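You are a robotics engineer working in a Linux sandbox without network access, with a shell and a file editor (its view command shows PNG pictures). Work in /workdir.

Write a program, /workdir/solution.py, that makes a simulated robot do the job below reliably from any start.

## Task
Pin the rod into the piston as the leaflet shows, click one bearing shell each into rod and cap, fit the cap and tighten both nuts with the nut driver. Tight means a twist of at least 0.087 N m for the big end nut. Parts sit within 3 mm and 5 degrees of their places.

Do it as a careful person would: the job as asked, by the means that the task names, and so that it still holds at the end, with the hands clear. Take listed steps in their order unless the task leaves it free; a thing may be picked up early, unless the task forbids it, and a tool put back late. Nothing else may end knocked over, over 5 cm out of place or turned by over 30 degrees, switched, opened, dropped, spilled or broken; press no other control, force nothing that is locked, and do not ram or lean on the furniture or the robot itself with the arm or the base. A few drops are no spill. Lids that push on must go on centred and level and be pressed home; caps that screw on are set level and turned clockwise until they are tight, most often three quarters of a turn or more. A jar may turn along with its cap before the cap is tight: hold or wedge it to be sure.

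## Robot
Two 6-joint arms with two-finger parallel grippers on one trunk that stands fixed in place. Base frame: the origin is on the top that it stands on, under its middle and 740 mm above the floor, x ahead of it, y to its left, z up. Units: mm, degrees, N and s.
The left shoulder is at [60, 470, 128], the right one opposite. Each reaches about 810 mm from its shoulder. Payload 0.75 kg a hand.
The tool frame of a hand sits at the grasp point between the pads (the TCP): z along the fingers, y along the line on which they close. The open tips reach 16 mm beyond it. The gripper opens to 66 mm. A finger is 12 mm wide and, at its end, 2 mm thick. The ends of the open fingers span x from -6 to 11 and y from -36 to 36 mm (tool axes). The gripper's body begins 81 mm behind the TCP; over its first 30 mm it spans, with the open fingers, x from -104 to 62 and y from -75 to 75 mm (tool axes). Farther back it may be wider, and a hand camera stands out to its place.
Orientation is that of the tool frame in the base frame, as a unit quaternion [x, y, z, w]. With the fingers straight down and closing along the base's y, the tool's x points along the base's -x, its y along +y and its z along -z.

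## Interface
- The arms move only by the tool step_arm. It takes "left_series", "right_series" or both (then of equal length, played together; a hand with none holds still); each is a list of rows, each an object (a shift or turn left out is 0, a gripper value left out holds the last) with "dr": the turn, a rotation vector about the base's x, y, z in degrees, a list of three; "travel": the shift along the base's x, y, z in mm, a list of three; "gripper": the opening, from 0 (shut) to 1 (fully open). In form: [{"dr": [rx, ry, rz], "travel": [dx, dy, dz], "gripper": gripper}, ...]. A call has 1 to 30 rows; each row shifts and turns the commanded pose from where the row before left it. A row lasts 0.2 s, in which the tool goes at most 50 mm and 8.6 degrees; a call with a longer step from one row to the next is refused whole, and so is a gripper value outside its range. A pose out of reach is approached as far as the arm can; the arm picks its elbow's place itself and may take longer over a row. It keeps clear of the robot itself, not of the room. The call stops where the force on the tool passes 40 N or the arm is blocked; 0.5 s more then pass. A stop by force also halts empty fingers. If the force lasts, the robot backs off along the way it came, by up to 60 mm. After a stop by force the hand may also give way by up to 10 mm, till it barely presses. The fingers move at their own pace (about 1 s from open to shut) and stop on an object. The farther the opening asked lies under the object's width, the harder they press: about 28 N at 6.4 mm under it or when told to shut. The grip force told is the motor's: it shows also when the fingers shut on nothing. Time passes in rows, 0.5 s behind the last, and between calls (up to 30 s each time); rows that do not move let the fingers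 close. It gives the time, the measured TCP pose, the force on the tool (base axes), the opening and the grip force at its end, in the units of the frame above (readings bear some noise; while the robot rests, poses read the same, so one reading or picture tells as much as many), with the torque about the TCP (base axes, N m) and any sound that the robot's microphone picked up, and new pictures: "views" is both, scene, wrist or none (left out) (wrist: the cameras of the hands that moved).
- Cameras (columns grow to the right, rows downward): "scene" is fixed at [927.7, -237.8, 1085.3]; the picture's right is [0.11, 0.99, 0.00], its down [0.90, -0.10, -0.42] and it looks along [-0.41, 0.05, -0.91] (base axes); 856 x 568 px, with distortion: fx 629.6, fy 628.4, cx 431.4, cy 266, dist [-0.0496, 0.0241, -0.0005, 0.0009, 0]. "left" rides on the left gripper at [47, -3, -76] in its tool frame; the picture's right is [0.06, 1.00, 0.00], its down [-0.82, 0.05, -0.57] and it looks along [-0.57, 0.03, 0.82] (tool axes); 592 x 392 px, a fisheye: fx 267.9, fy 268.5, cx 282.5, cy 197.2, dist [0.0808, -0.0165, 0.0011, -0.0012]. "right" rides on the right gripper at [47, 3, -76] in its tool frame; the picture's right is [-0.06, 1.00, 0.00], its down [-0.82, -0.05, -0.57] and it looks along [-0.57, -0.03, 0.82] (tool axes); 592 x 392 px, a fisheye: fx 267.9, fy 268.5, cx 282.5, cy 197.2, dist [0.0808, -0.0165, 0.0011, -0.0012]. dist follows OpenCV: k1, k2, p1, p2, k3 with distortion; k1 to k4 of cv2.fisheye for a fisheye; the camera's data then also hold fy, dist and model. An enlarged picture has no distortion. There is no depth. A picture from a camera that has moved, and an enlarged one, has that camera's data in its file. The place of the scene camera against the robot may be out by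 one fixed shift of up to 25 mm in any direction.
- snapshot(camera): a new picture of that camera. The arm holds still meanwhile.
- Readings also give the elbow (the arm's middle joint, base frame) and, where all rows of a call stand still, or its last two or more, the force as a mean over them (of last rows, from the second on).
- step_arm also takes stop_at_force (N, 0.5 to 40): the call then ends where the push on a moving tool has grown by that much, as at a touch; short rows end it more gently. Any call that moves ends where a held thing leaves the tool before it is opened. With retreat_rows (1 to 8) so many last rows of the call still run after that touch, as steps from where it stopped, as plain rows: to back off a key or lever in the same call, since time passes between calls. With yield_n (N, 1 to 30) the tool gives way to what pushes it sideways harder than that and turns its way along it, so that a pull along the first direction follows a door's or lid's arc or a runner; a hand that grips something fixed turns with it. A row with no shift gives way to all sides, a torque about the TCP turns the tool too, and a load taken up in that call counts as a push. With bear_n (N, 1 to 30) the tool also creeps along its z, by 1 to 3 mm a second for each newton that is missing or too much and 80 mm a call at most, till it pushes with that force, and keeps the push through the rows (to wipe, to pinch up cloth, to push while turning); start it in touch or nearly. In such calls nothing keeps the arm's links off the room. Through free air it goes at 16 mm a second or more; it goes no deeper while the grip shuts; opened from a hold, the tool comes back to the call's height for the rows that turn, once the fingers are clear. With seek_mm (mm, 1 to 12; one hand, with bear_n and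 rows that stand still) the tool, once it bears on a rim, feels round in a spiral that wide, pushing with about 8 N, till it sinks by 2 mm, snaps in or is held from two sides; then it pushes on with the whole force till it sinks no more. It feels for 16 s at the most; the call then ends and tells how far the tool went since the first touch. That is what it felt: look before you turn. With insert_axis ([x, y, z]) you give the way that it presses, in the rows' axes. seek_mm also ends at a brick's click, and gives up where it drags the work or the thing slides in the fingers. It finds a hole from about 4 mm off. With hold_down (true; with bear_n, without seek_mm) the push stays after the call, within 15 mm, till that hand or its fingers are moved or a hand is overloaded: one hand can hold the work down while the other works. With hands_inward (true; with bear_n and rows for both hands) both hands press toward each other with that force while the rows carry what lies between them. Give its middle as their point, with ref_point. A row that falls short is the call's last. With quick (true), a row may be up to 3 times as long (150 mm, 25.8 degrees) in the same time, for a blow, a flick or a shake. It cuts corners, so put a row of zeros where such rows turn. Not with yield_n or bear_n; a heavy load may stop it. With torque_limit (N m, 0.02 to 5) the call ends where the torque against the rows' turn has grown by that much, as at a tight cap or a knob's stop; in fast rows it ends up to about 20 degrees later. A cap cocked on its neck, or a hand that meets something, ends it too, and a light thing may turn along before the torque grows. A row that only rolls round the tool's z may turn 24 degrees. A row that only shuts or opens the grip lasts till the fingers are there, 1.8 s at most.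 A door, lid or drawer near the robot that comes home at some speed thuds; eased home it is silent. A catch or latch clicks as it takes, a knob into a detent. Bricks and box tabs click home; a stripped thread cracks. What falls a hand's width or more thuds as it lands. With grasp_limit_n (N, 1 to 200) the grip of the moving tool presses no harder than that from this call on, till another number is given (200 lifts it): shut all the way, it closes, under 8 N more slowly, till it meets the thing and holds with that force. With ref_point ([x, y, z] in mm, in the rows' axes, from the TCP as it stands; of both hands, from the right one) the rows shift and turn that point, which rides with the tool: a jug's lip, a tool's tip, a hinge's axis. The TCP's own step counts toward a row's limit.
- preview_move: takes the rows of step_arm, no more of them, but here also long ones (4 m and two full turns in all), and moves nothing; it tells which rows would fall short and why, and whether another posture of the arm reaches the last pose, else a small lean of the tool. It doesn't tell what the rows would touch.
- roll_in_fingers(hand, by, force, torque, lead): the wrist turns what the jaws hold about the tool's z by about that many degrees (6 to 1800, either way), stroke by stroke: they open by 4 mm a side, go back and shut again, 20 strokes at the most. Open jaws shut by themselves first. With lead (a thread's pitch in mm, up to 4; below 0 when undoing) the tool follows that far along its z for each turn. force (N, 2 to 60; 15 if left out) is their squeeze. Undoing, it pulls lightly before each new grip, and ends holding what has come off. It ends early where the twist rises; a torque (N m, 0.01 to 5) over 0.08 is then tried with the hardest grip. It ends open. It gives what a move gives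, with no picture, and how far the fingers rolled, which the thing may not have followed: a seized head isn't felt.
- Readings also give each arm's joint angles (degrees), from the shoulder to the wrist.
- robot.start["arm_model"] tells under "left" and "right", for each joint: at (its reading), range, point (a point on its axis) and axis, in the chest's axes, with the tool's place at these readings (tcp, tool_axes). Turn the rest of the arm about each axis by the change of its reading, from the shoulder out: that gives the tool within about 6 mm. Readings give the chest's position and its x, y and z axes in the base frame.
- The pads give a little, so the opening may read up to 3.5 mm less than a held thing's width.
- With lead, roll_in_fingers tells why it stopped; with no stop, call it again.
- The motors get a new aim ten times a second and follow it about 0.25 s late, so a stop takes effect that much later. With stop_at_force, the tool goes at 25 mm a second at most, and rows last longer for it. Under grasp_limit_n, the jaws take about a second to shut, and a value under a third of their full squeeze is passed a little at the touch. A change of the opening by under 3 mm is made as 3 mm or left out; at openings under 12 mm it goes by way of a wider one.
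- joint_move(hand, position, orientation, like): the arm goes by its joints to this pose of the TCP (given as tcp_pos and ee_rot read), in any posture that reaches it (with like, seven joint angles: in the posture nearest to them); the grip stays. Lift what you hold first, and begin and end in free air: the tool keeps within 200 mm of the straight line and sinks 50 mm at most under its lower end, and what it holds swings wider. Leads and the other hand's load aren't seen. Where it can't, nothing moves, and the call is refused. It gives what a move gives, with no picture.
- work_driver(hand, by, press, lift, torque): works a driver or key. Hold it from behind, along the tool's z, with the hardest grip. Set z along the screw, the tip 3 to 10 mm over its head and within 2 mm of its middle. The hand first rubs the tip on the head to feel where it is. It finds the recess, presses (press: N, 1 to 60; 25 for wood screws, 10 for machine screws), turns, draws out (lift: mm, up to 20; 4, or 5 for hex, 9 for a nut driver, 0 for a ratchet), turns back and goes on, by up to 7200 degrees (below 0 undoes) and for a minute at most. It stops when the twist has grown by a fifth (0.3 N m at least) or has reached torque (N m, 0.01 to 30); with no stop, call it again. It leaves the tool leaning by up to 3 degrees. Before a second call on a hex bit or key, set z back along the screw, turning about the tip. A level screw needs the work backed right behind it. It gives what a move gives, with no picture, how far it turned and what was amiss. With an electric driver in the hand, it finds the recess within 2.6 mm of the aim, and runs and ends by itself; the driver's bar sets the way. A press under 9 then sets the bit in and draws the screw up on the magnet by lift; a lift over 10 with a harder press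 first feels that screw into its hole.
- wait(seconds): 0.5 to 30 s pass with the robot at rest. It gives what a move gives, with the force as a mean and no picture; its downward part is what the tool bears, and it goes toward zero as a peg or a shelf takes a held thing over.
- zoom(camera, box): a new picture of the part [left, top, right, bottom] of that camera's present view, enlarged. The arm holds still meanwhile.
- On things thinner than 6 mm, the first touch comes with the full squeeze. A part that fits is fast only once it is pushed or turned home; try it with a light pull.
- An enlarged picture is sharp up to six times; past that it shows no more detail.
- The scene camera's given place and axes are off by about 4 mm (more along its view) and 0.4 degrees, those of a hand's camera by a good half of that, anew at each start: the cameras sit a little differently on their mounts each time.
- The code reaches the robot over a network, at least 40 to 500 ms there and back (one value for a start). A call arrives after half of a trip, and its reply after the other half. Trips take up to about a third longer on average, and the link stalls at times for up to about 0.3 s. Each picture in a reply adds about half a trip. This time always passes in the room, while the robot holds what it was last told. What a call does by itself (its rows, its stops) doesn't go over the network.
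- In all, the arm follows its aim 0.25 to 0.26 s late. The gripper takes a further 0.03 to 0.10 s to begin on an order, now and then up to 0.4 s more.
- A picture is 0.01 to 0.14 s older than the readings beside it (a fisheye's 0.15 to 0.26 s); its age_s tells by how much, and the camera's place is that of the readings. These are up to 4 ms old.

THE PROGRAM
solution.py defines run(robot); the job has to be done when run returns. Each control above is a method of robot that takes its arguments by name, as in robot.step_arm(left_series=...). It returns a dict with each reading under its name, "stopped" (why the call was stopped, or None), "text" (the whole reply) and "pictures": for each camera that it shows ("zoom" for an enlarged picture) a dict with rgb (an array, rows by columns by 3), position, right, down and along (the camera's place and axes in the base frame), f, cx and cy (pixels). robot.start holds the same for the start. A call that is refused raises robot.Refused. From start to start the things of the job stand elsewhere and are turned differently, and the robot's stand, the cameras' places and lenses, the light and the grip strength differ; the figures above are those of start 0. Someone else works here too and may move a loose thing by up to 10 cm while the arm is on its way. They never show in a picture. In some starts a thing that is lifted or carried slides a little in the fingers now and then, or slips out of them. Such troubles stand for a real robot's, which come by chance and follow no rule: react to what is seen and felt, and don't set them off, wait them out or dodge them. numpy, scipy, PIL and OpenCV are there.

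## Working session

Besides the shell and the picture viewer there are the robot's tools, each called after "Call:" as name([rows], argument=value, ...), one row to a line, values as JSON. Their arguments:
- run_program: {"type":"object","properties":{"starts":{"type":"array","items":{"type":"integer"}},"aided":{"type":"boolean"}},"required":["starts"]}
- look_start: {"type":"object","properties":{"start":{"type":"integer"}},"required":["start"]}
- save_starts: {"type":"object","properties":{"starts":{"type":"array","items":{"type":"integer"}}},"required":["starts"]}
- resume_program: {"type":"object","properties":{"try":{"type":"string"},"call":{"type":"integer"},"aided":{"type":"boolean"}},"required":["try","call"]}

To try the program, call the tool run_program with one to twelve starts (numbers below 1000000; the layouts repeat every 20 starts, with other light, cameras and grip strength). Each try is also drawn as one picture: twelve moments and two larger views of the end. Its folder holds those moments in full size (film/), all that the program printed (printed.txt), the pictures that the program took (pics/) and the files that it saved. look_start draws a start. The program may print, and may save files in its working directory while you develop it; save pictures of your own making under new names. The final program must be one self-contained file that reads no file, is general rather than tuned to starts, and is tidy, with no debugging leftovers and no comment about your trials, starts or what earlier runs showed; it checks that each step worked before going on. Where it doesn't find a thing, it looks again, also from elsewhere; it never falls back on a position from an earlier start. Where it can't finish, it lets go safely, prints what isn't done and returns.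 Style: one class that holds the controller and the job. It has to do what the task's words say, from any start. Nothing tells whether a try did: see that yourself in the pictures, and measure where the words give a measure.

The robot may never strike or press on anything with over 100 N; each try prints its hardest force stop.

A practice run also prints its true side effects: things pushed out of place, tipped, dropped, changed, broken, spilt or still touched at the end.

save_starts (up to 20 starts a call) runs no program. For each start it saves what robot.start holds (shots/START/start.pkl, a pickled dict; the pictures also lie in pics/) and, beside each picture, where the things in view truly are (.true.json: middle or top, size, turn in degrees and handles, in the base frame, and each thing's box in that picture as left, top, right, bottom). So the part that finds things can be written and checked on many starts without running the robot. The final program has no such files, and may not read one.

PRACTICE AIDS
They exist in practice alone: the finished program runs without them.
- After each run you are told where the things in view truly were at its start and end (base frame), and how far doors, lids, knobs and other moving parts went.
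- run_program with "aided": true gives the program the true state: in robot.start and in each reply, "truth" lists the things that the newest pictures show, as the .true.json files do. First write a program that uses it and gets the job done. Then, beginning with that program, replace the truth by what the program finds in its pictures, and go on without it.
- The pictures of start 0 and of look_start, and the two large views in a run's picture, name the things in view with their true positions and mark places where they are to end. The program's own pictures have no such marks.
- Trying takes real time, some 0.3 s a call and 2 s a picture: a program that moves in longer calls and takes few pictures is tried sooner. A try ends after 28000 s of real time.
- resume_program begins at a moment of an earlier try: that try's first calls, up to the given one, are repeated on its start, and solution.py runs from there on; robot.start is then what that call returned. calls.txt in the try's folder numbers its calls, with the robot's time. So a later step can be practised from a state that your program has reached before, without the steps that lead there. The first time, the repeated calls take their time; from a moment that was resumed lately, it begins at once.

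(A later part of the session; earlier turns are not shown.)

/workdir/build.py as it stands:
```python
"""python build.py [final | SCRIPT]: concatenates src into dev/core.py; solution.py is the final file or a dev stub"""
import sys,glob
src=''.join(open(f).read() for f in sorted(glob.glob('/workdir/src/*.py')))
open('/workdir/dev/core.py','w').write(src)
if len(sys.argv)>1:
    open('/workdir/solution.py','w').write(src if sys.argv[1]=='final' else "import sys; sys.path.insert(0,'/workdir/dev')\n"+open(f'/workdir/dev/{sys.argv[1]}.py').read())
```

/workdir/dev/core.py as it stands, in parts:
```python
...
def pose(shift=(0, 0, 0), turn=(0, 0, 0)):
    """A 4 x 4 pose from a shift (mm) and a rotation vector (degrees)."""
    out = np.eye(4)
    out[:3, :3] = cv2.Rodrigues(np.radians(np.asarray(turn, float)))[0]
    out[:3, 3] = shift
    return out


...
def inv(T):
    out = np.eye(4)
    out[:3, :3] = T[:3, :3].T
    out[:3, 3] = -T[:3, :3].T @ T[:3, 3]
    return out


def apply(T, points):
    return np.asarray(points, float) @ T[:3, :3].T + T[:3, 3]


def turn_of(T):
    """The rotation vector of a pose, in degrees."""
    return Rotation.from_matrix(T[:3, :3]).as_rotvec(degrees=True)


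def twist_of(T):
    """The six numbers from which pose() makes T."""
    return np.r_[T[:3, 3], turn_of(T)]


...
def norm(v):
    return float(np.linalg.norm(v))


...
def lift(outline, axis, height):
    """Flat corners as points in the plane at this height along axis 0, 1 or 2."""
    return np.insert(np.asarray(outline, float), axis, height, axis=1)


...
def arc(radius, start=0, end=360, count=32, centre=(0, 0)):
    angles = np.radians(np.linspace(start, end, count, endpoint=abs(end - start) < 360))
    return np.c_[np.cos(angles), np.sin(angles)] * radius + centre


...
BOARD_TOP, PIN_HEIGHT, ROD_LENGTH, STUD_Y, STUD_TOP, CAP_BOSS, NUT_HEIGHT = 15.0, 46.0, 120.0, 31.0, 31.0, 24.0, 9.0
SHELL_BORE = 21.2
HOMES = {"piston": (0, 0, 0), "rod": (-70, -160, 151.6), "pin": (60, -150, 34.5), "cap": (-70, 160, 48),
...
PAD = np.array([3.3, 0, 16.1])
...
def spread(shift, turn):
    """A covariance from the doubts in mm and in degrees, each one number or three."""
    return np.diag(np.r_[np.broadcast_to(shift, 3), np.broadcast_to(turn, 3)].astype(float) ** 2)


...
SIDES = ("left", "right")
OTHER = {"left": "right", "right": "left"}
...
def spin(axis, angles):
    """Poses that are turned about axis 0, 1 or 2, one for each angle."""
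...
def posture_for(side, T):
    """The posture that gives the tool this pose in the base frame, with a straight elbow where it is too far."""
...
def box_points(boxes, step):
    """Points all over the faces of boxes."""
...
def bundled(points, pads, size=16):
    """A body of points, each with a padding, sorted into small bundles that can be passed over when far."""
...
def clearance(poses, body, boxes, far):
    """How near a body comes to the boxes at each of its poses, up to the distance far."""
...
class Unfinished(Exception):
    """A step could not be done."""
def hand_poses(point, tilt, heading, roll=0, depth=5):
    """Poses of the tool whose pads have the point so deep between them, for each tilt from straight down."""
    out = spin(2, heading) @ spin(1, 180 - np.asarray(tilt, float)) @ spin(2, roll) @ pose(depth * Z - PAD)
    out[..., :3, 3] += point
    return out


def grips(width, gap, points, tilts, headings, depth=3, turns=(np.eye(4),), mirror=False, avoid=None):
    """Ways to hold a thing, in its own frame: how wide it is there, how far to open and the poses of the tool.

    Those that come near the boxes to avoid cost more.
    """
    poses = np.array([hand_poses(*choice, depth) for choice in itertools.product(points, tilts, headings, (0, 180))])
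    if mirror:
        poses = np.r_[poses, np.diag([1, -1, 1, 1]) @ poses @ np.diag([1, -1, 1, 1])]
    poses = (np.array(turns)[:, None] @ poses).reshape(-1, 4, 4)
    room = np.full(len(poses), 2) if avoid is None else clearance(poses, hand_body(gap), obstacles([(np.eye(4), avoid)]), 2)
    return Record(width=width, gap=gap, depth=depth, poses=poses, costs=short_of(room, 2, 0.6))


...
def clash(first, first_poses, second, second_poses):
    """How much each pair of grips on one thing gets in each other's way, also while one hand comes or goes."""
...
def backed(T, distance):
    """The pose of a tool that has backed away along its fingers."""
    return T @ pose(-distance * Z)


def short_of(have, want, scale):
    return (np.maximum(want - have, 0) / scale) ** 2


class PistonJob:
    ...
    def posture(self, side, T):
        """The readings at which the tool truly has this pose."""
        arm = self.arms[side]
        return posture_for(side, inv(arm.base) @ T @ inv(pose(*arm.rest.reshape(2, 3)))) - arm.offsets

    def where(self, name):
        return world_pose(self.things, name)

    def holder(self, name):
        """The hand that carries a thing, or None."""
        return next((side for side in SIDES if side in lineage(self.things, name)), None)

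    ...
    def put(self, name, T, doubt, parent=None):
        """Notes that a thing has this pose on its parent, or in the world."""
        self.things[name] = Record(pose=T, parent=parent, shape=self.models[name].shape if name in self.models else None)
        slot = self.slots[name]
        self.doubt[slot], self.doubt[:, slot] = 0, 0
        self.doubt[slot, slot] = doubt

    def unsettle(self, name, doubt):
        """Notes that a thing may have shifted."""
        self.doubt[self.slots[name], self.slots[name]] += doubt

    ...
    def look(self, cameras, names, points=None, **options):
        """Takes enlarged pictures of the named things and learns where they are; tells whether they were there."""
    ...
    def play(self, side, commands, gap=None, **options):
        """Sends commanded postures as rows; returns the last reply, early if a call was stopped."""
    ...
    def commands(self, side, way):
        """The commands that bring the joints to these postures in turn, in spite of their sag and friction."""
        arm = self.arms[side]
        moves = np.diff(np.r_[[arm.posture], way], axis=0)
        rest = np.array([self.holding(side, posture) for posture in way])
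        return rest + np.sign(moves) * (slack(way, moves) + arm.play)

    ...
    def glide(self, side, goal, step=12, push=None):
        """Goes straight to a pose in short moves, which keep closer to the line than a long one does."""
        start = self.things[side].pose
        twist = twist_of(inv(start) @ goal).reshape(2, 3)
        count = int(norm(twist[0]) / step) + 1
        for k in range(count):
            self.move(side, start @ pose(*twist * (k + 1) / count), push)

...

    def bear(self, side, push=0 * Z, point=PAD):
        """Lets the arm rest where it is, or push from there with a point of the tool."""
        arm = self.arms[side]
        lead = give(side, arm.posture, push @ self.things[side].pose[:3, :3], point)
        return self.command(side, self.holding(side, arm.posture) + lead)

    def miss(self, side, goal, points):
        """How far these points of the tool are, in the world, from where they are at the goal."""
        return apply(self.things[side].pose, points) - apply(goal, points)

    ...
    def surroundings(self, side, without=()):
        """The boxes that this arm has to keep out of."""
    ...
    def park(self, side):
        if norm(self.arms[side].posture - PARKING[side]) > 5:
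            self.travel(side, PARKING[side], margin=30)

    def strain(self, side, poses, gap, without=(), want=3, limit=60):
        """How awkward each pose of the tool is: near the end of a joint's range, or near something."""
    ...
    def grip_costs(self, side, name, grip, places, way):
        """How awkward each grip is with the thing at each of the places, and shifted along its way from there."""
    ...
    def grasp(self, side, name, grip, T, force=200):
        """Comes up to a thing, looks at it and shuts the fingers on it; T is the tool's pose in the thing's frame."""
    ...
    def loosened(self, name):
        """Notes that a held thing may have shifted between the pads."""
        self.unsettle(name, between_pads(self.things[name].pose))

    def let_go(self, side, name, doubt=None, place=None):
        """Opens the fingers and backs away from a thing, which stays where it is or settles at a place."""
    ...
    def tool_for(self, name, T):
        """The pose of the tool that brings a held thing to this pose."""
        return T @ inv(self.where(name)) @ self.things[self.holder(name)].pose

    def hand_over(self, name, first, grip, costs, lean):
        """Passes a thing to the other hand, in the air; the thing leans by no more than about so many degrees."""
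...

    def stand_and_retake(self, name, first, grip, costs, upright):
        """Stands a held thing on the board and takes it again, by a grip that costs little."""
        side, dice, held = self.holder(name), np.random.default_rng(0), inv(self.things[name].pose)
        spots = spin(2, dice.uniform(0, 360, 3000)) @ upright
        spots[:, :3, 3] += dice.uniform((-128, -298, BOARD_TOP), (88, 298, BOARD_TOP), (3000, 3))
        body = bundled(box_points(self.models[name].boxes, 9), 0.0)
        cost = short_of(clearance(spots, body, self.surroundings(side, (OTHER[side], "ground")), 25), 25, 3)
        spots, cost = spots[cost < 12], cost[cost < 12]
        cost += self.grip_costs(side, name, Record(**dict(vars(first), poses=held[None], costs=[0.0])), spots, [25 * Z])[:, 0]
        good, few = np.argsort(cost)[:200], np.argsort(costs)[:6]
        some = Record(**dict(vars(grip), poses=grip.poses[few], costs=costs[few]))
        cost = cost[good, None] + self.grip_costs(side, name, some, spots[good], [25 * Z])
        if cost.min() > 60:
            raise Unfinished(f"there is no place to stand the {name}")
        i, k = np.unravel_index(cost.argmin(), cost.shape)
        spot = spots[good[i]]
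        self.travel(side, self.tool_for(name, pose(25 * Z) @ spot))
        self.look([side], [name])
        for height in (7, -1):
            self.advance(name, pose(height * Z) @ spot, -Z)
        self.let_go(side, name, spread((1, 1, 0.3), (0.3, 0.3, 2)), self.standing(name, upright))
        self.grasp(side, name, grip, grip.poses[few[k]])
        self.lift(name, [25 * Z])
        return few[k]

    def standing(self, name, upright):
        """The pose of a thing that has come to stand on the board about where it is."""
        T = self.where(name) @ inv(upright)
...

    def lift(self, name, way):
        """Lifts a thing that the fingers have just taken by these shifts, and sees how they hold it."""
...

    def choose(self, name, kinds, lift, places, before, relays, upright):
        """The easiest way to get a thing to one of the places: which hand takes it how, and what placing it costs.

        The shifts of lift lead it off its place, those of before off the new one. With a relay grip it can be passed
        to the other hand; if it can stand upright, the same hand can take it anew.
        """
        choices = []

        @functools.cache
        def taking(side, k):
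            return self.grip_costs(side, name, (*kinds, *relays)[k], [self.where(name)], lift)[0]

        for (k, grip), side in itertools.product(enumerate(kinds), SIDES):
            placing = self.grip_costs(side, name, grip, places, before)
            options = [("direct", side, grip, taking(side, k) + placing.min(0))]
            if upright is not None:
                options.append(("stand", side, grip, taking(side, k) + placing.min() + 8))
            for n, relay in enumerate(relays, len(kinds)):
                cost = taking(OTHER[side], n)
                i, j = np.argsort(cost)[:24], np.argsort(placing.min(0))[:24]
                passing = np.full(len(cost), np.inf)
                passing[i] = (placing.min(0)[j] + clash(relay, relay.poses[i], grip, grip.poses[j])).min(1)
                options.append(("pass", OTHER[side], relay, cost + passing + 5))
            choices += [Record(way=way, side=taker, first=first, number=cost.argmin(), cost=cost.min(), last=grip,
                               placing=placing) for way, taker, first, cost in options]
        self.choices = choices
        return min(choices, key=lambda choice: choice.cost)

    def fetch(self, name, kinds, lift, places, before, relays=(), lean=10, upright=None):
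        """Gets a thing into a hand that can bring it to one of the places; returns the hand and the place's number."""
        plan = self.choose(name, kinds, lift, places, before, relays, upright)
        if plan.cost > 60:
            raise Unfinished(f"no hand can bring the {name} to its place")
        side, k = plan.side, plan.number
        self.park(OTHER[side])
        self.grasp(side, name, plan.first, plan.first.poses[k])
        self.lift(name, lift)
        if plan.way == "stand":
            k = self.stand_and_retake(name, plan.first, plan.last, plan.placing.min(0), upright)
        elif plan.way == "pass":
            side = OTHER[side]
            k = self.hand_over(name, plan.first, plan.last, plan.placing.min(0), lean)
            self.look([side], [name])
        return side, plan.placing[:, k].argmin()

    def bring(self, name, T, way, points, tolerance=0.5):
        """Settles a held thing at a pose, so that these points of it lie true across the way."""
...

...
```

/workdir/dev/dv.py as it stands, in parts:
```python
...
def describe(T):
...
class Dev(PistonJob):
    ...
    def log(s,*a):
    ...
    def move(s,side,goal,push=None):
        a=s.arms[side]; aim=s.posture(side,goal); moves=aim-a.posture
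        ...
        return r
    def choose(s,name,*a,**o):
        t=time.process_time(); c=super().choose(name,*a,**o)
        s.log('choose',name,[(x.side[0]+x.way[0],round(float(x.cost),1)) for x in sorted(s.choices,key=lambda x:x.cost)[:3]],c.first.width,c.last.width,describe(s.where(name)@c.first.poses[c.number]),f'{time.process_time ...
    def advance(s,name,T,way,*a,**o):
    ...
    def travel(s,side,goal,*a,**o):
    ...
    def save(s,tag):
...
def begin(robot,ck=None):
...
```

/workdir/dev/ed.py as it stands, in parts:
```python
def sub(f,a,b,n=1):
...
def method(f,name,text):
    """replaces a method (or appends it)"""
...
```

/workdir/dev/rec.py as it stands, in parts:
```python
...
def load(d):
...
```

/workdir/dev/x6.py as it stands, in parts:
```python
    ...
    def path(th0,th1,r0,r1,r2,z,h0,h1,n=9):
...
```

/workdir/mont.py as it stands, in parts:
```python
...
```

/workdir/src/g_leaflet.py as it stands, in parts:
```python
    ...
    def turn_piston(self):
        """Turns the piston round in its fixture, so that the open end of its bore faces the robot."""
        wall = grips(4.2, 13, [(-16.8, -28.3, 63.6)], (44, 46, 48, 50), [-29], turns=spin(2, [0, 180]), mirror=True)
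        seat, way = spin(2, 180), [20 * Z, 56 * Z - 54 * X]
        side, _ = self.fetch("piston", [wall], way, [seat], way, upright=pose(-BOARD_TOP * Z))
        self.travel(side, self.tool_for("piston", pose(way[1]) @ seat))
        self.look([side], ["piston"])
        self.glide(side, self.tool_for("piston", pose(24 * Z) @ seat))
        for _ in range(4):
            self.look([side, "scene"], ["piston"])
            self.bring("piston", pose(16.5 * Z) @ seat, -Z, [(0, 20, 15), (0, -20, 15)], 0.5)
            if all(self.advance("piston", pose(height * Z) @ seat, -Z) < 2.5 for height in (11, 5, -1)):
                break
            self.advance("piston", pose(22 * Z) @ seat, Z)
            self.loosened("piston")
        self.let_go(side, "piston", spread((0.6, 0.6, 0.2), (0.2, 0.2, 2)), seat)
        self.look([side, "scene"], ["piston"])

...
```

```bash
cd /workdir; cd dev; python - <<'E'
from ed import *
sub('m','SHELL_BORE = 21.2','SHELL_BORE, PITCH = 21.2, 1.0')
sub('e','''    def bear(self''','''    def widest_arc(self, sides, centre, tools, gap, without):
        """The longest clockwise stroke round the z of a centre: the hand, its first pose on the centre and the angle."""
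        turns, arcs = spin(2, np.arange(0, -360, -5)), []
        for side, T in itertools.product(sides, tools):
            poses = centre @ turns @ T
            cost, postures = self.strain(side, poses, gap, without), self.posture(side, poses)
            good = (cost < 3.5) & (np.abs(postures - np.roll(postures, 1, 0)).max(1) < 25)
            for k in np.nonzero(good)[0]:
                count = int(np.cumprod(np.roll(good, -k)[:25]).sum())
                arcs.append((count - np.roll(cost, -k)[:count].mean(), side, turns[k] @ T, 5.0 * (count - 1)))
        if not arcs:
            raise Unfinished("no hand has room to turn there")
        return max(arcs, key=lambda arc: arc[0])[1:]

    def orbit(self, side, centre, T, angle, gap=None, step=7.5, **options):
        """Sets the fingers, then swings the tool clockwise round a stud from its pose T on that, following the thread."""
        turns = np.linspace(0, angle, int(abs(angle) / step) + 2)[1:]
        way = self.posture(side, np.array([centre @ screwed(turn) @ T for turn in turns]))
        return self.play(side, [posture_for(side, self.arms[side].command), *self.commands(side, way)], gap, **options)

    def bear(self''')
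sub('e','''def short_of(''','''def screwed(angle):
    """The move of a nut that is turned clockwise by so many degrees."""
    return pose(-angle / 360 * PITCH * Z, -angle * Z)


def short_of(''')
sub('e','''turns=(np.eye(4),), mirror=False, avoid=None):''','''turns=(np.eye(4),), mirror=False, avoid=None, rolls=(0, 180)):''')
sub('e','headings, (0, 180))])','headings, rolls)])')
method('f','stand_and_retake','''
    def stand_and_retake(self, name, first, taker, grip, costs, upright):
        """Stands a held thing on the board and takes it again, by a grip that costs little."""
        side, dice, held = self.holder(name), np.random.default_rng(0), inv(self.things[name].pose)
        spots = spin(2, dice.uniform(0, 360, 3000)) @ upright
        spots[:, :3, 3] += dice.uniform((-128, -298, BOARD_TOP), (88, 298, BOARD_TOP), (3000, 3))
        body = bundled(box_points(self.models[name].boxes, 9), 0.0)
        cost = short_of(clearance(spots, body, self.surroundings(side, (OTHER[side], "ground")), 25), 25, 3)
        spots, cost = spots[cost < 12], cost[cost < 12]
        cost += self.grip_costs(side, name, Record(**dict(vars(first), poses=held[None], costs=[0.0])), spots, [25 * Z])[:, 0]
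        good, few = np.argsort(cost)[:200], np.argsort(costs)[:6]
        some = Record(**dict(vars(grip), poses=grip.poses[few], costs=costs[few]))
        cost = cost[good, None] + self.grip_costs(taker, name, some, spots[good], [25 * Z])
        if cost.min() > 60:
            raise Unfinished(f"there is no place to stand the {name}")
        i, k = np.unravel_index(cost.argmin(), cost.shape)
        spot = spots[good[i]]
        self.travel(side, self.tool_for(name, pose(25 * Z) @ spot))
        self.look([side], [name])
        for height in (7, -1):
            self.advance(name, pose(height * Z) @ spot, -Z)
        self.let_go(side, name, spread((1, 1, 0.3), (0.3, 0.3, 2)), self.standing(name, upright))
        self.park(OTHER[taker])
        self.grasp(taker, name, grip, grip.poses[few[k]])
        self.lift(name, [25 * Z])
        return few[k]
''')
method('f','choose','''
    def choose(self, name, kinds, lift, places, before, relays, upright):
        """The easiest way to get a thing to one of the places: which hand takes it how, and what placing it costs.

        The shifts of lift lead it off its place, those of before off the new one. With a relay grip it is passed to
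        the other hand or, if it can stand upright, put down and taken anew.
        """
        choices = []

        @functools.cache
        def taking(side, k):
            return self.grip_costs(side, name, (*kinds, *relays)[k], [self.where(name)], lift)[0]

        for (k, grip), side in itertools.product(enumerate(kinds), SIDES):
            placing = self.grip_costs(side, name, grip, places, before)
            options = [("direct", side, grip, taking(side, k) + placing.min(0))]
            for n, relay in enumerate(relays, len(kinds)):
                if upright is None:
                    cost = taking(OTHER[side], n)
                    i, j = np.argsort(cost)[:24], np.argsort(placing.min(0))[:24]
                    passing = np.full(len(cost), np.inf)
                    passing[i] = (placing.min(0)[j] + clash(relay, relay.poses[i], grip, grip.poses[j])).min(1)
                    options.append(("pass", OTHER[side], relay, cost + passing + 5))
                else:
                    options += [("stand", taker, relay, taking(taker, n) + placing.min() + (8 if taker == side else 12))
                                for taker in SIDES]
            choices += [Record(way=way, taker=taker, first=first, number=cost.argmin(), cost=cost.min(), side=side,
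                               last=grip, placing=placing) for way, taker, first, cost in options]
        self.choices = choices
        return min(choices, key=lambda choice: choice.cost)
''')
method('f','fetch','''
    def fetch(self, name, kinds, lift, places, before, relays=(), lean=10, upright=None):
        """Gets a thing into a hand that can bring it to one of the places; returns the hand and the place's number."""
        plan = self.choose(name, kinds, lift, places, before, relays, upright)
        if plan.cost > 60:
            raise Unfinished(f"no hand can bring the {name} to its place")
        k = plan.number
        self.park(OTHER[plan.taker])
        self.grasp(plan.taker, name, plan.first, plan.first.poses[k])
        self.lift(name, lift)
        if plan.way == "stand":
            k = self.stand_and_retake(name, plan.first, plan.side, plan.last, plan.placing.min(0), upright)
        elif plan.way == "pass":
            k = self.hand_over(name, plan.first, plan.last, plan.placing.min(0), lean)
            self.look([plan.side], [name])
        return plan.side, plan.placing[:, k].argmin()
''')
sub('g','[seat], way, upright=','[seat], way, [wall], upright=')
sub('dv',"(x.side[0]+x.way[0],","(x.taker[0]+x.way[0]+x.side[0],")
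method('g','stud','''
    def stud(self, end, height=0):
        """The frame on the stud at the rod's end 1 or -1, so far above the split face."""
        return self.where("rod") @ pose((0, end * STUD_Y, height))

    def look_at_stud(self, cameras, end, names):
        self.unsettle("rod", spread((0.4, 0.4, 0.03), (0.2, 0.2, 0.5)))
        return self.look(cameras, names, apply(self.stud(end), box_points(np.array([(-16, 16, -16, 16, 12, 46)]), 99)))

    def start_nut(self, name, end):
        """Sets a nut on a stud and gives it its first part of a turn."""
        turns = spin(2, range(0, 360, 60))
        flats = grips(10, 18, [(0, 0, 7)], (44, 46, 48), [90], 2, turns, rolls=[0])
        relay = grips(10, 18, [(0, 0, 7)], range(0, 46, 5), [90], 2, turns)
        places = self.stud(end, STUD_TOP) @ spin(2, range(0, 60, 10))
        side, _ = self.fetch(name, [flats], [20 * Z], places, [15 * Z], [relay], upright=np.eye(4))
        self.set_nut(side, name, end)

    def set_nut(self, side, name, end):
        _, T, angle = self.widest_arc([side], self.stud(end, STUD_TOP), [inv(self.things[name].pose)], 18, ["rod"])
        yaw = spin(2, turn_of(T @ self.things[name].pose)[2] - 0.15 * angle)

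        def above(height):
            return self.stud(end, STUD_TOP + height) @ yaw

        self.travel(side, self.tool_for(name, above(14)))
        for _ in range(5):
            self.look([side, "scene"], [name, "cap", "rod"])
            self.move(side, self.tool_for(name, above(6)))
            self.look_at_stud([side], end, [name, "cap"])
            self.bring(name, above(1.5), -Z, [(0, 0, 0)], 0.35)
            self.advance(name, above(-2.5), -Z)
            self.loosened(name)
            self.look_at_stud([side], end, [name, "cap"])
            offset = twist_of(inv(above(0)) @ self.where(name))
            self.log("nut offset", offset)
            if offset[2] < -0.4 and norm(offset[:2]) < 1:
                break
            self.advance(name, above(8), Z)
        self.orbit(side, self.stud(end), inv(self.stud(end)) @ self.tool_for(name, above(-1.5)), 0.8 * angle, step=5)
        self.look_at_stud([side], end, [name, "cap"])
        T = inv(self.where("rod")) @ self.where(name)
        self.let_go(side, name, spread(1, 1))
        self.put(name, pose((0, end * STUD_Y, T[2, 3]), turn_of(T) * Z), spread((0.1, 0.1, 0.2), (0.2, 0.2, 3)), "rod")

    def nut_gap(self, name):
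        return self.things[name].pose[2, 3] - CAP_BOSS

    def run_down(self, name, end):
        """Spins a nut down its stud with the fingers, till it almost touches the cap."""
        tools = hand_poses((0, 0, 8.5), (45, 50, 55, 60), 0, 0, 2)
        side, T, angle = self.widest_arc(SIDES, self.stud(end, CAP_BOSS + 2), tools, 19, ["rod"])
        self.log("arc", side, describe(T), angle)

        def centre():
            return self.stud(end, self.things[name].pose[2, 3])

        self.park(OTHER[side])
        self.travel(side, backed(centre() @ T, 25), gap=19)
        self.look_at_stud([side], end, [name, "cap"])
        self.glide(side, centre() @ T)
        for _ in range(15):
            self.look_at_stud([side], end, [name, "cap"])
            left = (self.nut_gap(name) - 0.25) / PITCH * 360
            self.log("nut", twist_of(self.things[name].pose), left, self.where("rod")[:3, 3])
            if left < 25:
                break
            for _ in range(int(np.clip(0.8 * left / angle, 1, 4))):
                turn = min(angle, left)
                self.move(side, centre() @ T)
                self.orbit(side, centre(), T, turn, gap=8)
                self.log("   fwd", self.miss(side, centre() @ screwed(turn) @ T, PAD), self.arms[side].gap, self.reply[side + "_gripper_force"])
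                self.orbit(side, centre(), screwed(turn) @ T, -turn, gap=19)
                self.things[name].pose = self.things[name].pose @ screwed(turn)
                self.unsettle(name, spread((0, 0, 0.04), (0, 0, 5)))
        self.move(side, backed(centre() @ T, 30))
''')
E
cd ..; cat > dev/x3.py <<'E'
from dv import *
import traceback,re
def run(robot):
    J=begin(robot,f'/workdir/runs/049_start0/ck_over.pkl')
    try:
        J.move('left',pose(10*Z)@J.things['left'].pose); J.loosened('nut 1')
        J.set_nut('left','nut 1',1); J.run_down('nut 1',1); J.save('nut1')
        J.start_nut('nut 2',-1); J.run_down('nut 2',-1); J.save('nuts')
    except Exception: J.log(traceback.format_exc()[-700:])
E
sed -i 's/self.log("arc", side, describe(T), angle)/self.log("arc", side, T[:3, 2], angle)/' src/g_leaflet.py; python build.py x3
```

```text
(no output)
```

Call:
resume_program(try="049_start0", call=431)

```text
start 0: the program ran to its end; ended at 1332 s after 313 calls; force stops 0; side effects: none; picture: runs/051_start0/film.png
truly, at the start (base frame, mm): forged piston rod middle [485.0, -130.0, 100.0], turned 90.0 degrees; wrist pin middle [615.0, -120.0, 35.0], turned 90.0 degrees; big end cap middle [485.0, 190.0, 34.0], turned 90.0 degrees; bearing shell middle [615.0, -240.0, 35.0], turned 90.0 degrees; bearing shell middle [515.0, -240.0, 35.0], turned 90.0 degrees; big end nut middle [395.0, 108.0, 20.0], turned 117.0 degrees; big end nut middle [457.0, 264.0, 20.0], turned -54.0 degrees; mailer leaflet middle [233.0, -860.0, 173.0], turned 90.0 degrees; piston leaflet middle [243.0, -34.0, 133.0], turned 90.0 degrees; stubby nut driver middle [575.0, 310.0, 64.0], turned 90.0 degrees; piston parts board middle [535.0, 30.0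, 81.0], turned 90.0 degrees; slipper piston middle [555.0, 30.0, 41.0], turned 90.0 degrees; cylinder head leaflet middle [27.0, -860.0, 173.0], turned 90.0 degrees
truly, at the end (base frame, mm): forged piston rod middle [556.0, 30.0, 113.0], turned 90.0 degrees; wrist pin middle [555.0, 31.0, 46.0], turned 90.0 degrees; big end cap middle [556.0, 30.0, 180.0], turned 89.0 degrees; bearing shell middle [556.0, 30.0, 177.0], turned 89.0 degrees; bearing shell middle [556.0, 30.0, 154.0], turned 90.0 degrees; big end nut middle [556.0, -2.0, 194.0], turned -55.0 degrees; big end nut middle [556.0, 60.0, 194.0], turned 122.0 degrees; slipper piston middle [555.0, 31.0, 41.0], turned -90.0 degrees; piston parts board middle [535.0, 30.0, 81.0], turned 90.0 degrees; piston leaflet middle [243.0, -34.0, 133.0], turned 90.0 degrees; stubby nut driver middle [575.0, 310.0, 64.0], turned 90.0 degrees
checkpoint nut1 call 567 t 958
checkpoint nuts call 744 t 1332
```

```bash
cd /workdir; grep -v '\]       ' runs/051_start0/log.txt | cut -c1-150
```

```text
[433 t685] travel left tilt 47 head -9 x [-0.67  0.1  -0.74] at [ -6.  34. 228.] 0.0s
[435 t685] look left scene ok nut 1:0.92/164 cap:0.86/706 rod:0.93/454 board:0.91/1048 0.1s
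[437 t688] look left ok nut 1:0.91/144 cap:0.87/193 board:0.98/48 0.1s
[447 t700] settle left 0.69 in 10
[448 t701] advance nut 1 to [  0.81  32.56 193.34] short 1.8 off [-0.17 -1.08  1.79 -0.47 -0.04 -0.09]
[449 t701] look left ok nut 1:0.90/150 cap:0.90/183 board:0.92/49 0.3s
[449 t701] nut offset [-0.05  1.4  -0.96 -0.49  0.14  0.46]
[450 t703] advance nut 1 to [  2.19  32.04 203.98] short 8.3 off [-1.2   1.01 -8.34  0.72 -0.41 -0.03]
[452 t703] look left scene FAIL nut 1:0.73/133 cap:0.56/449 rod:0.46/241 board:0.78/1014 0.7s
[452 t703] look left scene ok nut 1:0.76/139 cap:0.64/487 rod:0.60/335 board:0.78/989 1.6s
[454 t708] look left FAIL nut 1:0.88/148 cap:0.32/73 board:0.98/44 0.3s
[454 t708] look left ok nut 1:0.87/149 cap:0.90/219 board:0.98/44 0.1s
[463 t720] settle left 0.56 in 9
[464 t721] advance nut 1 to [  0.37  32.81 192.04] short 3.4 off [-0.35  0.01  3.35 -0.29  0.22 -0.08]
[465 t721] look left ok nut 1:0.86/145 cap:0.90/189 board:1.00/43 0.1s
[465 t721] nut offset [-0.04  0.4   0.45 -0.32  0.11  0.2 ]
[466 t723] advance nut 1 to [  0.57  32.86 202.5 ] short 6.7 off [-0.5   1.06 -6.67  0.62 -0.36  0.29]
[468 t723] look left scene FAIL nut 1:0.92/162 cap:0.84/671 rod:0.58/318 board:0.87/1105 0.9s
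[468 t723] look left scene FAIL nut 1:0.92/168 cap:0.85/673 rod:0.59/330 board:0.88/1120 1.6s
[470 t728] look left ok nut 1:0.86/149 cap:0.90/181 board:0.85/53 0.1s
[480 t740] settle left 1.24 in 10
[481 t741] advance nut 1 to [  0.08  32.2  192.19] short 3.1 off [-0.19  0.41  3.1  -0.37 -0.08 -0.24]
[482 t741] look left ok nut 1:0.86/146 cap:0.90/186 board:0.93/53 0.1s
[482 t741] nut offset [-0.09  0.37  0.47 -0.28 -0.09  0.04]
[483 t743] advance nut 1 to [  0.16  31.94 202.8 ] short 6.2 off [-0.22  1.22 -6.22  0.7  -0.28  0.03]
[485 t743] look left scene FAIL nut 1:0.93/164 cap:0.75/602 rod:0.58/313 board:0.89/1122 1.0s
[485 t743] look left scene ok nut 1:0.95/168 cap:0.86/696 rod:0.92/499 board:0.88/1127 0.3s
[487 t747] look left ok nut 1:0.70/116 cap:0.86/174 board:0.86/42 0.4s
[497 t760] settle left 0.47 in 10
[498 t761] advance nut 1 to [ -0.85  30.82 194.47] short 0.6 off [ 0.67 -1.73  0.63 -0.47  0.05  0.03]
[499 t761] look left ok nut 1:0.87/147 cap:0.76/156 board:0.95/39 0.1s
[499 t761] nut offset [ 0.31 -0.6  -1.04 -0.17  0.06  0.26]
[501 t766] look left ok nut 1:0.92/152 cap:0.70/200 board:0.84/213 0.5s
[503 t769] fingers left 18 -> 18.2 force 0.1
[504 t771] arc left [ 0.84  0.22 -0.5 ] 110.0
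[505 t776] travel left tilt 60 head 16 x [-0.48 -0.13 -0.87] at [-30.  24. 228.] 0.1s
[506 t776] look left ok nut 1:1.00/187 cap:0.74/137 board:0.86/18 0.5s
[510 t781] look left ok nut 1:1.00/172 cap:0.77/126 board:0.00/0 0.1s
[510 t781] nut [ 0.02 31.   29.85  0.03 -0.15  8.55] 2014.910914259064 [ -0.5    1.   165.54]
[512 t787]    fwd [-0.14  0.86 -1.82] 10.4 12.0
[515 t797]    fwd [ 1.1  -0.07  2.52] 9.6 9.1
[518 t807]    fwd [ 1.24  0.6  -0.29] 9.4 13.6
[521 t817]    fwd [1.03 0.53 0.87] 9.4 14.2
[523 t822] look left ok nut 1:1.00/165 cap:0.75/112 board:1.00/17 0.5s
[523 t822] nut [  0.11  30.98  28.59   0.14  -0.12 -63.28] 1563.2875757924241 [ -0.18  -0.46 165.51]
[525 t828]    fwd [0.71 0.24 1.1 ] 9.2 15.2
[528 t838]    fwd [0.86 0.94 0.66] 9.4 15.1
[531 t848]    fwd [ 1.89  0.72 -0.92] 9.2 15.3
[534 t859]    fwd [ 0.88  1.7  -1.05] 9.4 13.2
[536 t863] look left ok nut 1:0.71/113 cap:0.73/107 board:1.00/17 0.6s
[536 t863] nut [   0.33   30.85   27.29    0.29    0.02 -141.83] 1093.5215469191844 [  0.08  -1.01 165.49]
[538 t870]    fwd [ 0.11 -0.44 -0.77] 9.6 11.2
[541 t880]    fwd [ 0.12  1.67 -0.09] 9.6 6.9
[544 t890]    fwd [0.56 0.9  0.33] 9.6 6.1
[547 t900]    fwd [ 0.68  0.37 -0.  ] 9.6 6.6
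[549 t904] look left FAIL nut 1:0.54/93 cap:0.83/110 board:1.00/14 0.4s
[549 t904] look left ok nut 1:0.98/160 cap:0.75/101 board:1.00/14 0.1s
[549 t904] nut [  0.56  31.38  25.91  -0.57  -1.06 116.83] 596.1346296952753 [  0.01  -1.7  165.47]
[551 t910]    fwd [1.05 1.52 0.72] 9.6 6.9
[554 t920]    fwd [ 1.18  0.54 -0.59] 9.6 5.9
[557 t931]    fwd [1.58 0.5  0.02] 9.6 6.3
[560 t941]    fwd [ 1.47  1.12 -0.12] 9.6 7.2
[562 t945] look left ok nut 1:0.78/111 cap:0.72/92 board:1.00/13 0.5s
[562 t945] nut [ 0.63 31.3  24.54 -0.01 -0.92 44.31] 103.4309312316114 [  0.12  -2.06 165.44]
[564 t952]    fwd [ 0.58  1.51 -0.26] 9.6 7.4
[566 t956] look left ok nut 1:0.97/170 cap:0.73/89 board:1.00/13 0.4s
[566 t956] nut [  0.38  31.5   24.24   0.6   -0.49 -58.57] -2.170091104542138 [ -0.14  -2.08 165.44]
[567 t958] checkpoint nut1
[567 t958] choose nut 2 [('ldl', 4.5), ('lsl', 9.7), ('lsr', 13.4)] 10 10 tilt 48 head -96 x [ 0.07  0.67 -0.74] at [-159.   86.   34.] 0.1s
[569 t967] travel left tilt 48 head -96 x [ 0.07  0.67 -0.74] at [-158.  116.   59.] 0.3s
[570 t967] look left ok nut 2:0.96/164 board:1.00/42 0.1s
[572 t969] look left ok nut 2:0.94/173 board:1.00/27 0.1s
[574 t972] settle left 0.65 in 2
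[576 t974] settle left 0.42 in 1
[577 t976] fingers left 0 -> 9.2 force 28.0
[581 t979] look left ok nut 2:0.89/145 board:0.96/27 0.1s
[582 t985] travel left tilt 47 head -29 x [-0.58  0.36 -0.74] at [ -6. -29. 231.] 0.2s
[584 t985] look left scene ok nut 2:0.97/147 cap:0.80/623 rod:0.79/280 board:0.92/997 0.2s
[586 t988] look left ok nut 2:0.97/146 cap:0.78/175 board:1.00/38 0.1s
[588 t990] settle left 0.31 in 2
[589 t992] advance nut 2 to [  0.53 -33.4  193.04] short 3.4 off [ 0.23 -0.33  3.36 -0.27  0.02 -0.04]
[590 t992] look left ok nut 2:0.93/156 cap:0.75/153 board:1.00/33 0.1s
[590 t992] nut offset [ 0.02  0.59  0.92 -0.14 -0.06 -0.4 ]
[591 t994] advance nut 2 to [  0.77 -33.56 203.57] short -0.1 off [ 0.38 -0.18  0.09 -0.01 -0.02 -0.13]
[593 t994] look left scene ok nut 2:0.96/140 cap:0.79/616 rod:0.80/322 board:0.91/1014 0.1s
[595 t996] look left FAIL nut 2:0.97/153 cap:0.29/62 board:0.05/2 0.4s
[595 t996] look left ok nut 2:0.97/153 cap:0.77/160 board:0.06/2 0.1s
[605 t1009] settle left 0.45 in 10
[606 t1010] advance nut 2 to [  0.53 -33.22 192.98] short 3.7 off [-0.17 -0.03  3.7  -0.41 -0.    0.05]
[607 t1010] look left FAIL nut 2:0.90/148 cap:0.24/48 board:1.00/37 0.4s
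[607 t1010] look left ok nut 2:0.89/149 cap:0.77/164 board:1.00/40 0.1s
[607 t1010] nut offset [-0.42  0.16  1.04 -2.78  0.54 -0.39]
[608 t1013] advance nut 2 to [  0.61 -33.27 203.5 ] short -1.9 off [ 0.12 -0.14  1.87 -0.38  0.15  0.08]
[610 t1013] look left scene ok nut 2:0.99/145 cap:0.82/646 rod:0.65/269 board:0.91/1047 1.0s
[612 t1016] look left ok nut 2:0.94/152 cap:0.83/190 board:0.98/45 0.1s
[622 t1028] settle left 0.76 in 10
[623 t1030] advance nut 2 to [  1.42 -31.62 193.55] short 1.8 off [-0.33 -0.14  1.77 -0.02 -0.04 -0.15]
[624 t1030] look left ok nut 2:0.90/153 cap:0.78/171 board:1.00/40 0.1s
[624 t1030] nut offset [ 0.07  0.76 -0.62 -0.96  0.3  -0.6 ]
[626 t1033] look left ok nut 2:0.89/150 cap:0.87/175 board:0.86/178 0.1s
[628 t1036] fingers left 18 -> 18.2 force 0.0
[629 t1038] arc left [ 0.86 -0.08 -0.5 ] 80.0
[630 t1042] travel left tilt 59 head -4 x [-0.51  0.06 -0.86] at [-30. -30. 225.] 0.1s
[631 t1042] look left ok nut 2:1.00/158 cap:0.76/134 board:0.97/29 0.1s
[634 t1045] look left ok nut 2:1.00/150 cap:0.72/95 board:0.95/18 0.3s
[634 t1045] nut [ -0.06 -30.95  30.12  -0.18  -0.14  27.86] 2112.0325681820573 [  0.48  -1.07 165.25]
[636 t1051]    fwd [ 0.43  0.4  -0.89] 9.2 15.7
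[639 t1059]    fwd [0.03 1.58 0.8 ] 9.6 9.7
[642 t1067]    fwd [ 0.11 -0.08  0.46] 9.6 6.6
[645 t1076]    fwd [0.29 0.77 0.48] 9.6 11.8
[647 t1079] look left ok nut 2:1.00/184 cap:0.77/99 board:0.93/14 0.1s
[647 t1079] nut [  0.02 -30.87  29.3   -0.24  -0.08  64.37] 1817.8646464874446 [  0.36  -1.36 165.24]
[649 t1085]    fwd [ 0.59  0.75 -0.63] 9.6 9.3
[652 t1093]    fwd [ 0.44  0.96 -0.21] 9.6 7.3
[655 t1102]    fwd [0.68 0.4  0.22] 9.6 8.5
[658 t1110]    fwd [1.05 0.16 0.04] 9.6 11.5
[660 t1113] look left ok nut 2:0.76/137 cap:0.76/94 board:1.00/9 0.1s
[660 t1113] nut [  0.03 -30.87  28.57  -0.32   0.01 113.56] 1554.6271813168205 [  0.25  -1.43 165.25]
[662 t1119]    fwd [0.6  0.31 0.78] 9.6 9.5
[665 t1127]    fwd [1.55 0.68 0.33] 9.6 7.0
[668 t1136]    fwd [0.87 0.23 0.76] 9.6 11.1
[671 t1144]    fwd [ 0.83  0.72 -0.56] 9.6 9.3
[673 t1147] look left ok nut 2:0.78/138 cap:0.76/97 board:0.82/9 0.1s
[673 t1147] nut [  0.04 -30.86  27.81  -0.41   0.22 173.44] 1283.0713977425244 [  0.28  -1.49 165.25]
[675 t1153]    fwd [ 0.75  0.19 -0.11] 9.6 7.2
[678 t1161]    fwd [ 1.02  0.84 -0.19] 9.6 12.2
[681 t1170]    fwd [ 0.55  0.92 -0.03] 9.6 9.9
[684 t1178]    fwd [ 0.53  0.81 -0.11] 9.6 7.3
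[686 t1181] look left ok nut 2:0.78/142 cap:0.75/97 board:1.00/13 0.3s
[686 t1181] nut [   0.06  -30.85   27.11    0.24   -0.32 -127.62] 1030.413948880017 [  0.34  -1.36 165.26]
[688 t1187]    fwd [-0.04  1.3   0.87] 9.6 11.7
[691 t1196]    fwd [0.31 0.85 0.25] 9.6 9.2
[694 t1204]    fwd [ 0.3   0.97 -0.45] 9.6 7.0
[697 t1212]    fwd [ 0.73  0.94 -0.65] 9.6 11.8
[699 t1216] look left ok nut 2:0.81/146 cap:0.80/103 board:1.00/13 0.1s
[699 t1216] nut [  0.09 -30.81  26.4    0.06  -0.35 -66.54] 774.7010206873867 [ -0.05  -1.45 165.27]
[701 t1222]    fwd [0.44 0.36 0.62] 9.6 10.3
[704 t1230]    fwd [0.92 0.46 0.4 ] 9.6 7.6
[707 t1238]    fwd [0.5  1.4  0.02] 9.6 7.9
[710 t1246]    fwd [0.75 1.06 0.02] 9.6 12.1
[712 t1250] look left ok nut 2:0.66/117 cap:0.77/89 board:0.91/10 0.5s
[712 t1250] nut [  0.12 -30.78  25.6    0.01  -0.34 -55.62] 487.5590758934166 [ -0.28  -1.53 165.27]
[714 t1256]    fwd [1.12 0.62 0.34] 9.6 9.7
[717 t1264]    fwd [0.89 0.78 0.14] 9.6 6.7
[720 t1273]    fwd [ 1.77  1.13 -0.24] 9.6 12.5
[723 t1281]    fwd [0.68 0.78 0.86] 9.6 9.3
[725 t1285] look left ok nut 2:0.66/116 cap:0.80/92 board:0.93/13 0.5s
[725 t1285] nut [  0.14 -30.78  24.76  -0.16  -0.3    4.52] 182.23637202078052 [ -0.41  -1.38 165.28]
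[727 t1291]    fwd [ 1.11  0.75 -0.38] 9.6 7.0
[729 t1294] look left FAIL nut 2:0.44/80 cap:0.80/86 board:0.80/8 0.4s
[729 t1294] look left ok nut 2:0.76/131 cap:0.79/86 board:0.80/8 0.2s
[729 t1294] nut [  0.09 -30.71  25.09  -0.02  -0.58 -69.83] 301.9017807036481 [ -0.53  -1.55 165.29]
[731 t1300]    fwd [1.96 1.37 0.56] 9.6 11.9
[734 t1308]    fwd [ 1.96  0.94 -1.28] 9.6 9.2
[737 t1317]    fwd [1.16 0.23 0.12] 9.6 7.6
[739 t1320] look left ok nut 2:0.79/140 cap:0.80/88 board:1.00/8 0.1s
[739 t1320] nut [  0.14 -30.78  24.51  -0.46  -0.26  49.9 ] 93.87164818402951 [ -0.76  -1.59 165.29]
[741 t1326]    fwd [ 1.52  0.44 -1.32] 9.6 7.9
[743 t1329] look left ok nut 2:0.69/104 cap:0.94/96 board:1.00/4 0.6s
[743 t1329] nut [  0.12 -30.83  24.28  -0.17  -0.45 -29.73] 11.694979030906296 [ -0.46  -1.07 165.3 ]
[744 t1332] checkpoint nuts
```

```bash
cd /workdir; cat > dev/tm.py <<'E'
import sys; sys.path.insert(0,'/workdir/dev')
from rec import load
import collections
for d in sys.argv[1:]:
    C=load('/workdir/runs/'+d); S=collections.defaultdict(lambda:[0,0,0]); t=C[0][3]['t']
    for n,name,kw,r,dt in C[1:]:
        k=name+(':'+kw['camera'][:1] if 'camera' in kw else ''); S[k][0]+=1; S[k][1]+=dt; t1=r.get('t',t); S[k][2]+=t1-t; t=t1
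    print(d,'total real %.0f'%sum(v[1] for v in S.values()),' '.join(f'{k} n{v[0]} real {v[1]:.0f} sim {v[2]:.0f};' for k,v in S.items()))
E
python dev/tm.py 047_start0 048_start0 049_start0 050_start0 051_start0 040_start0; uptime; python - <<'E'
import sys; sys.path.insert(0,'/workdir/dev')
from rec import load
C=load('/workdir/runs/051_start0')
print([(n+431,name[:4],round(dt,1)) for n,name,kw,r,dt in C[78:100]])
print([(n+431,name[:4],round(dt,1)) for n,name,kw,r,dt in C[135:150]])
print([(n+431,name[:4],round(dt,1)) for n,name,kw,r,dt in C[280:300]])
E
```

```text
047_start0 total real 190 step_arm n16 real 92 sim 67; zoom:r n3 real 6 sim 0; joint_move n36 real 74 sim 50; zoom:l n8 real 13 sim 0; zoom:s n3 real 5 sim 0;
048_start0 total real 144 step_arm n10 real 68 sim 38; zoom:l n3 real 5 sim 0; joint_move n21 real 54 sim 33; zoom:r n7 real 14 sim 0; zoom:s n2 real 4 sim 0;
049_start0 total real 76 step_arm n4 real 19 sim 23; zoom:s n5 real 9 sim 0; zoom:l n6 real 10 sim 0; joint_move n21 real 38 sim 29;
050_start0 total real 98 wait n1 real 3 sim 2; zoom:l n9 real 18 sim 0; joint_move n8 real 19 sim 10; step_arm n10 real 57 sim 31;
051_start0 total real 1343 joint_move n149 real 347 sim 221; step_arm n112 real 899 sim 428; zoom:l n45 real 81 sim 0; zoom:s n7 real 15 sim 0;
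040_start0 total real 218 snapshot:s n1 real 1 sim 0; step_arm n23 real 89 sim 84; snapshot:l n4 real 8 sim 0; snapshot:r n4 real 8 sim 0; zoom:l n10 real 18 sim 0; joint_move n48 real 91 sim 61; zoom:s n2 real 3 sim 0;
 01:25:03 up  5:46,  0 users,  load average: 0.00, 0.00, 0.00
[(940, 'join', 1.0), (941, 'zoom', 1.4), (942, 'join', 1.5), (943, 'step', 11.3), (944, 'step', 6.3), (945, 'join', 1.1), (946, 'step', 12.4), (947, 'step', 5.3), (948, 'join', 1.7), (949, 'step', 10.8), (950, 'step', 6.8), (951, 'join', 1.2), (952, 'step', 11.7), (953, 'step', 6.5), (954, 'zoom', 1.5), (955, 'join', 1.2), (956, 'step', 8.7), (957, 'step', 5.7), (958, 'join', 0.9), (959, 'step', 10.5), (960, 'step', 5.1), (961, 'join', 0.8)]
[(997, 'zoom', 1.8), (998, 'join', 2.2), (999, 'step', 5.0), (1000, 'step', 4.5), (1001, 'zoom', 1.4), (1002, 'join', 1.6), (1003, 'zoom', 1.4), (1004, 'join', 1.4), (1005, 'join', 1.1), (1006, 'join', 1.1), (1007, 'join', 1.1), (1008, 'step', 1.4), (1009, 'join', 2.3), (1010, 'join', 1.8), (1011, 'join', 1.7)]
[(1142, 'step', 7.0), (1143, 'zoom', 1.4), (1144, 'join', 1.6), (1145, 'step', 8.9), (1146, 'step', 5.7), (1147, 'join', 0.8), (1148, 'step', 7.6), (1149, 'step', 6.7), (1150, 'join', 0.8), (1151, 'step', 7.8), (1152, 'step', 6.9), (1153, 'join', 0.7), (1154, 'step', 8.3), (1155, 'step', 7.4), (1156, 'zoom', 1.4), (1157, 'join', 1.7), (1158, 'step', 11.5), (1159, 'step', 7.9), (1160, 'zoom', 2.0), (1161, 'join', 5.3)]
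```

```bash
cd /workdir/runs; for d in $(ls | awk -F_ '{c[$1]++; l[$1]=l[$1]" "$0} END{for(k in c) if(c[k]>1) print l[k]}' | sort | tail -4); do echo $d $(stat -c '%w %y' $d/calls.pkl 2>/dev/null| awk '{print substr($2,1,8), substr($5,1,8)}'); done; nproc; ps aux --sort=-%cpu | head -5
```

```text
024_start2 22:31:49 22:35:24
024_start9 22:31:49 22:35:29
038_start0 23:39:34 23:40:51
038_start1 23:39:34 23:40:57
039_start0 23:44:31 23:45:27
039_start1 23:44:29 23:45:18
040_start0 23:50:23 23:54:06
040_start1 23:50:22 23:53:44
2
USER       PID %CPU %MEM    VSZ   RSS TTY      STAT START   TIME COMMAND
root         1  0.2  0.3  65944 14036 ?        S<Ll Dec25   0:47 /process_api --firecracker-init --addr 0.0.0.0:2024 --max-ws-buffer-size 32768 --block-local-connections --log-vsock-port 5002 --control-vsock-port 5001 --listen-vsock-port 2024 --tcp-readiness-only --auth-required
root      1399  0.1  0.0      0     0 ?        I    Dec25   0:39 [kdamond.0]
root      5549  0.0  0.0      0     0 ?        R    Dec25   0:00 [kworker/1:2-events]
```

```bash
cd /workdir/runs; for d in $(ls | awk -F_ '{c[$1]++; l[$1]=l[$1]" "$0} END{for(k in c) if(c[k]>2) print l[k]}' | sort); do echo $d $(stat -c '%w %y' $d/calls.pkl 2>/dev/null| awk '{print substr($2,1,8), substr($5,1,8)}') $(wc -l < $d/calls.txt); done | tail -32
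```

```text
003_start11 15
003_start13 15
003_start14 15
003_start17 15
003_start18 15
003_start6 15
003_start8 15
009_start0 20:27:20 20:27:49 13
009_start1 20:26:41 20:27:07 13
009_start12 20:27:20 20:27:39 13
009_start13 20:27:17 20:27:37 13
009_start17 20:27:48 20:28:18 13
009_start19 20:26:41 20:27:12 13
009_start3 20:27:19 20:27:49 13
009_start4 20:26:40 20:27:09 13
009_start6 20:26:35 20:27:00 13
009_start7 20:27:51 20:28:19 13
010_start0 20:47:38 20:52:37 66
010_start13 20:47:32 20:52:22 68
010_start5 20:47:32 20:52:42 69
020_start1 22:07:44 22:12:25 173
020_start12 22:07:44 22:12:02 169
020_start7 22:07:46 22:12:50 169
```

```bash
cd /workdir; R=runs/051_start0; python mont.py pics/m.png 2 800 $R/look_0449_left.jpg $R/look_0590_left.jpg $R/look_0607_left.jpg $R/look_0624_left.jpg
```

```text
(no output)
```

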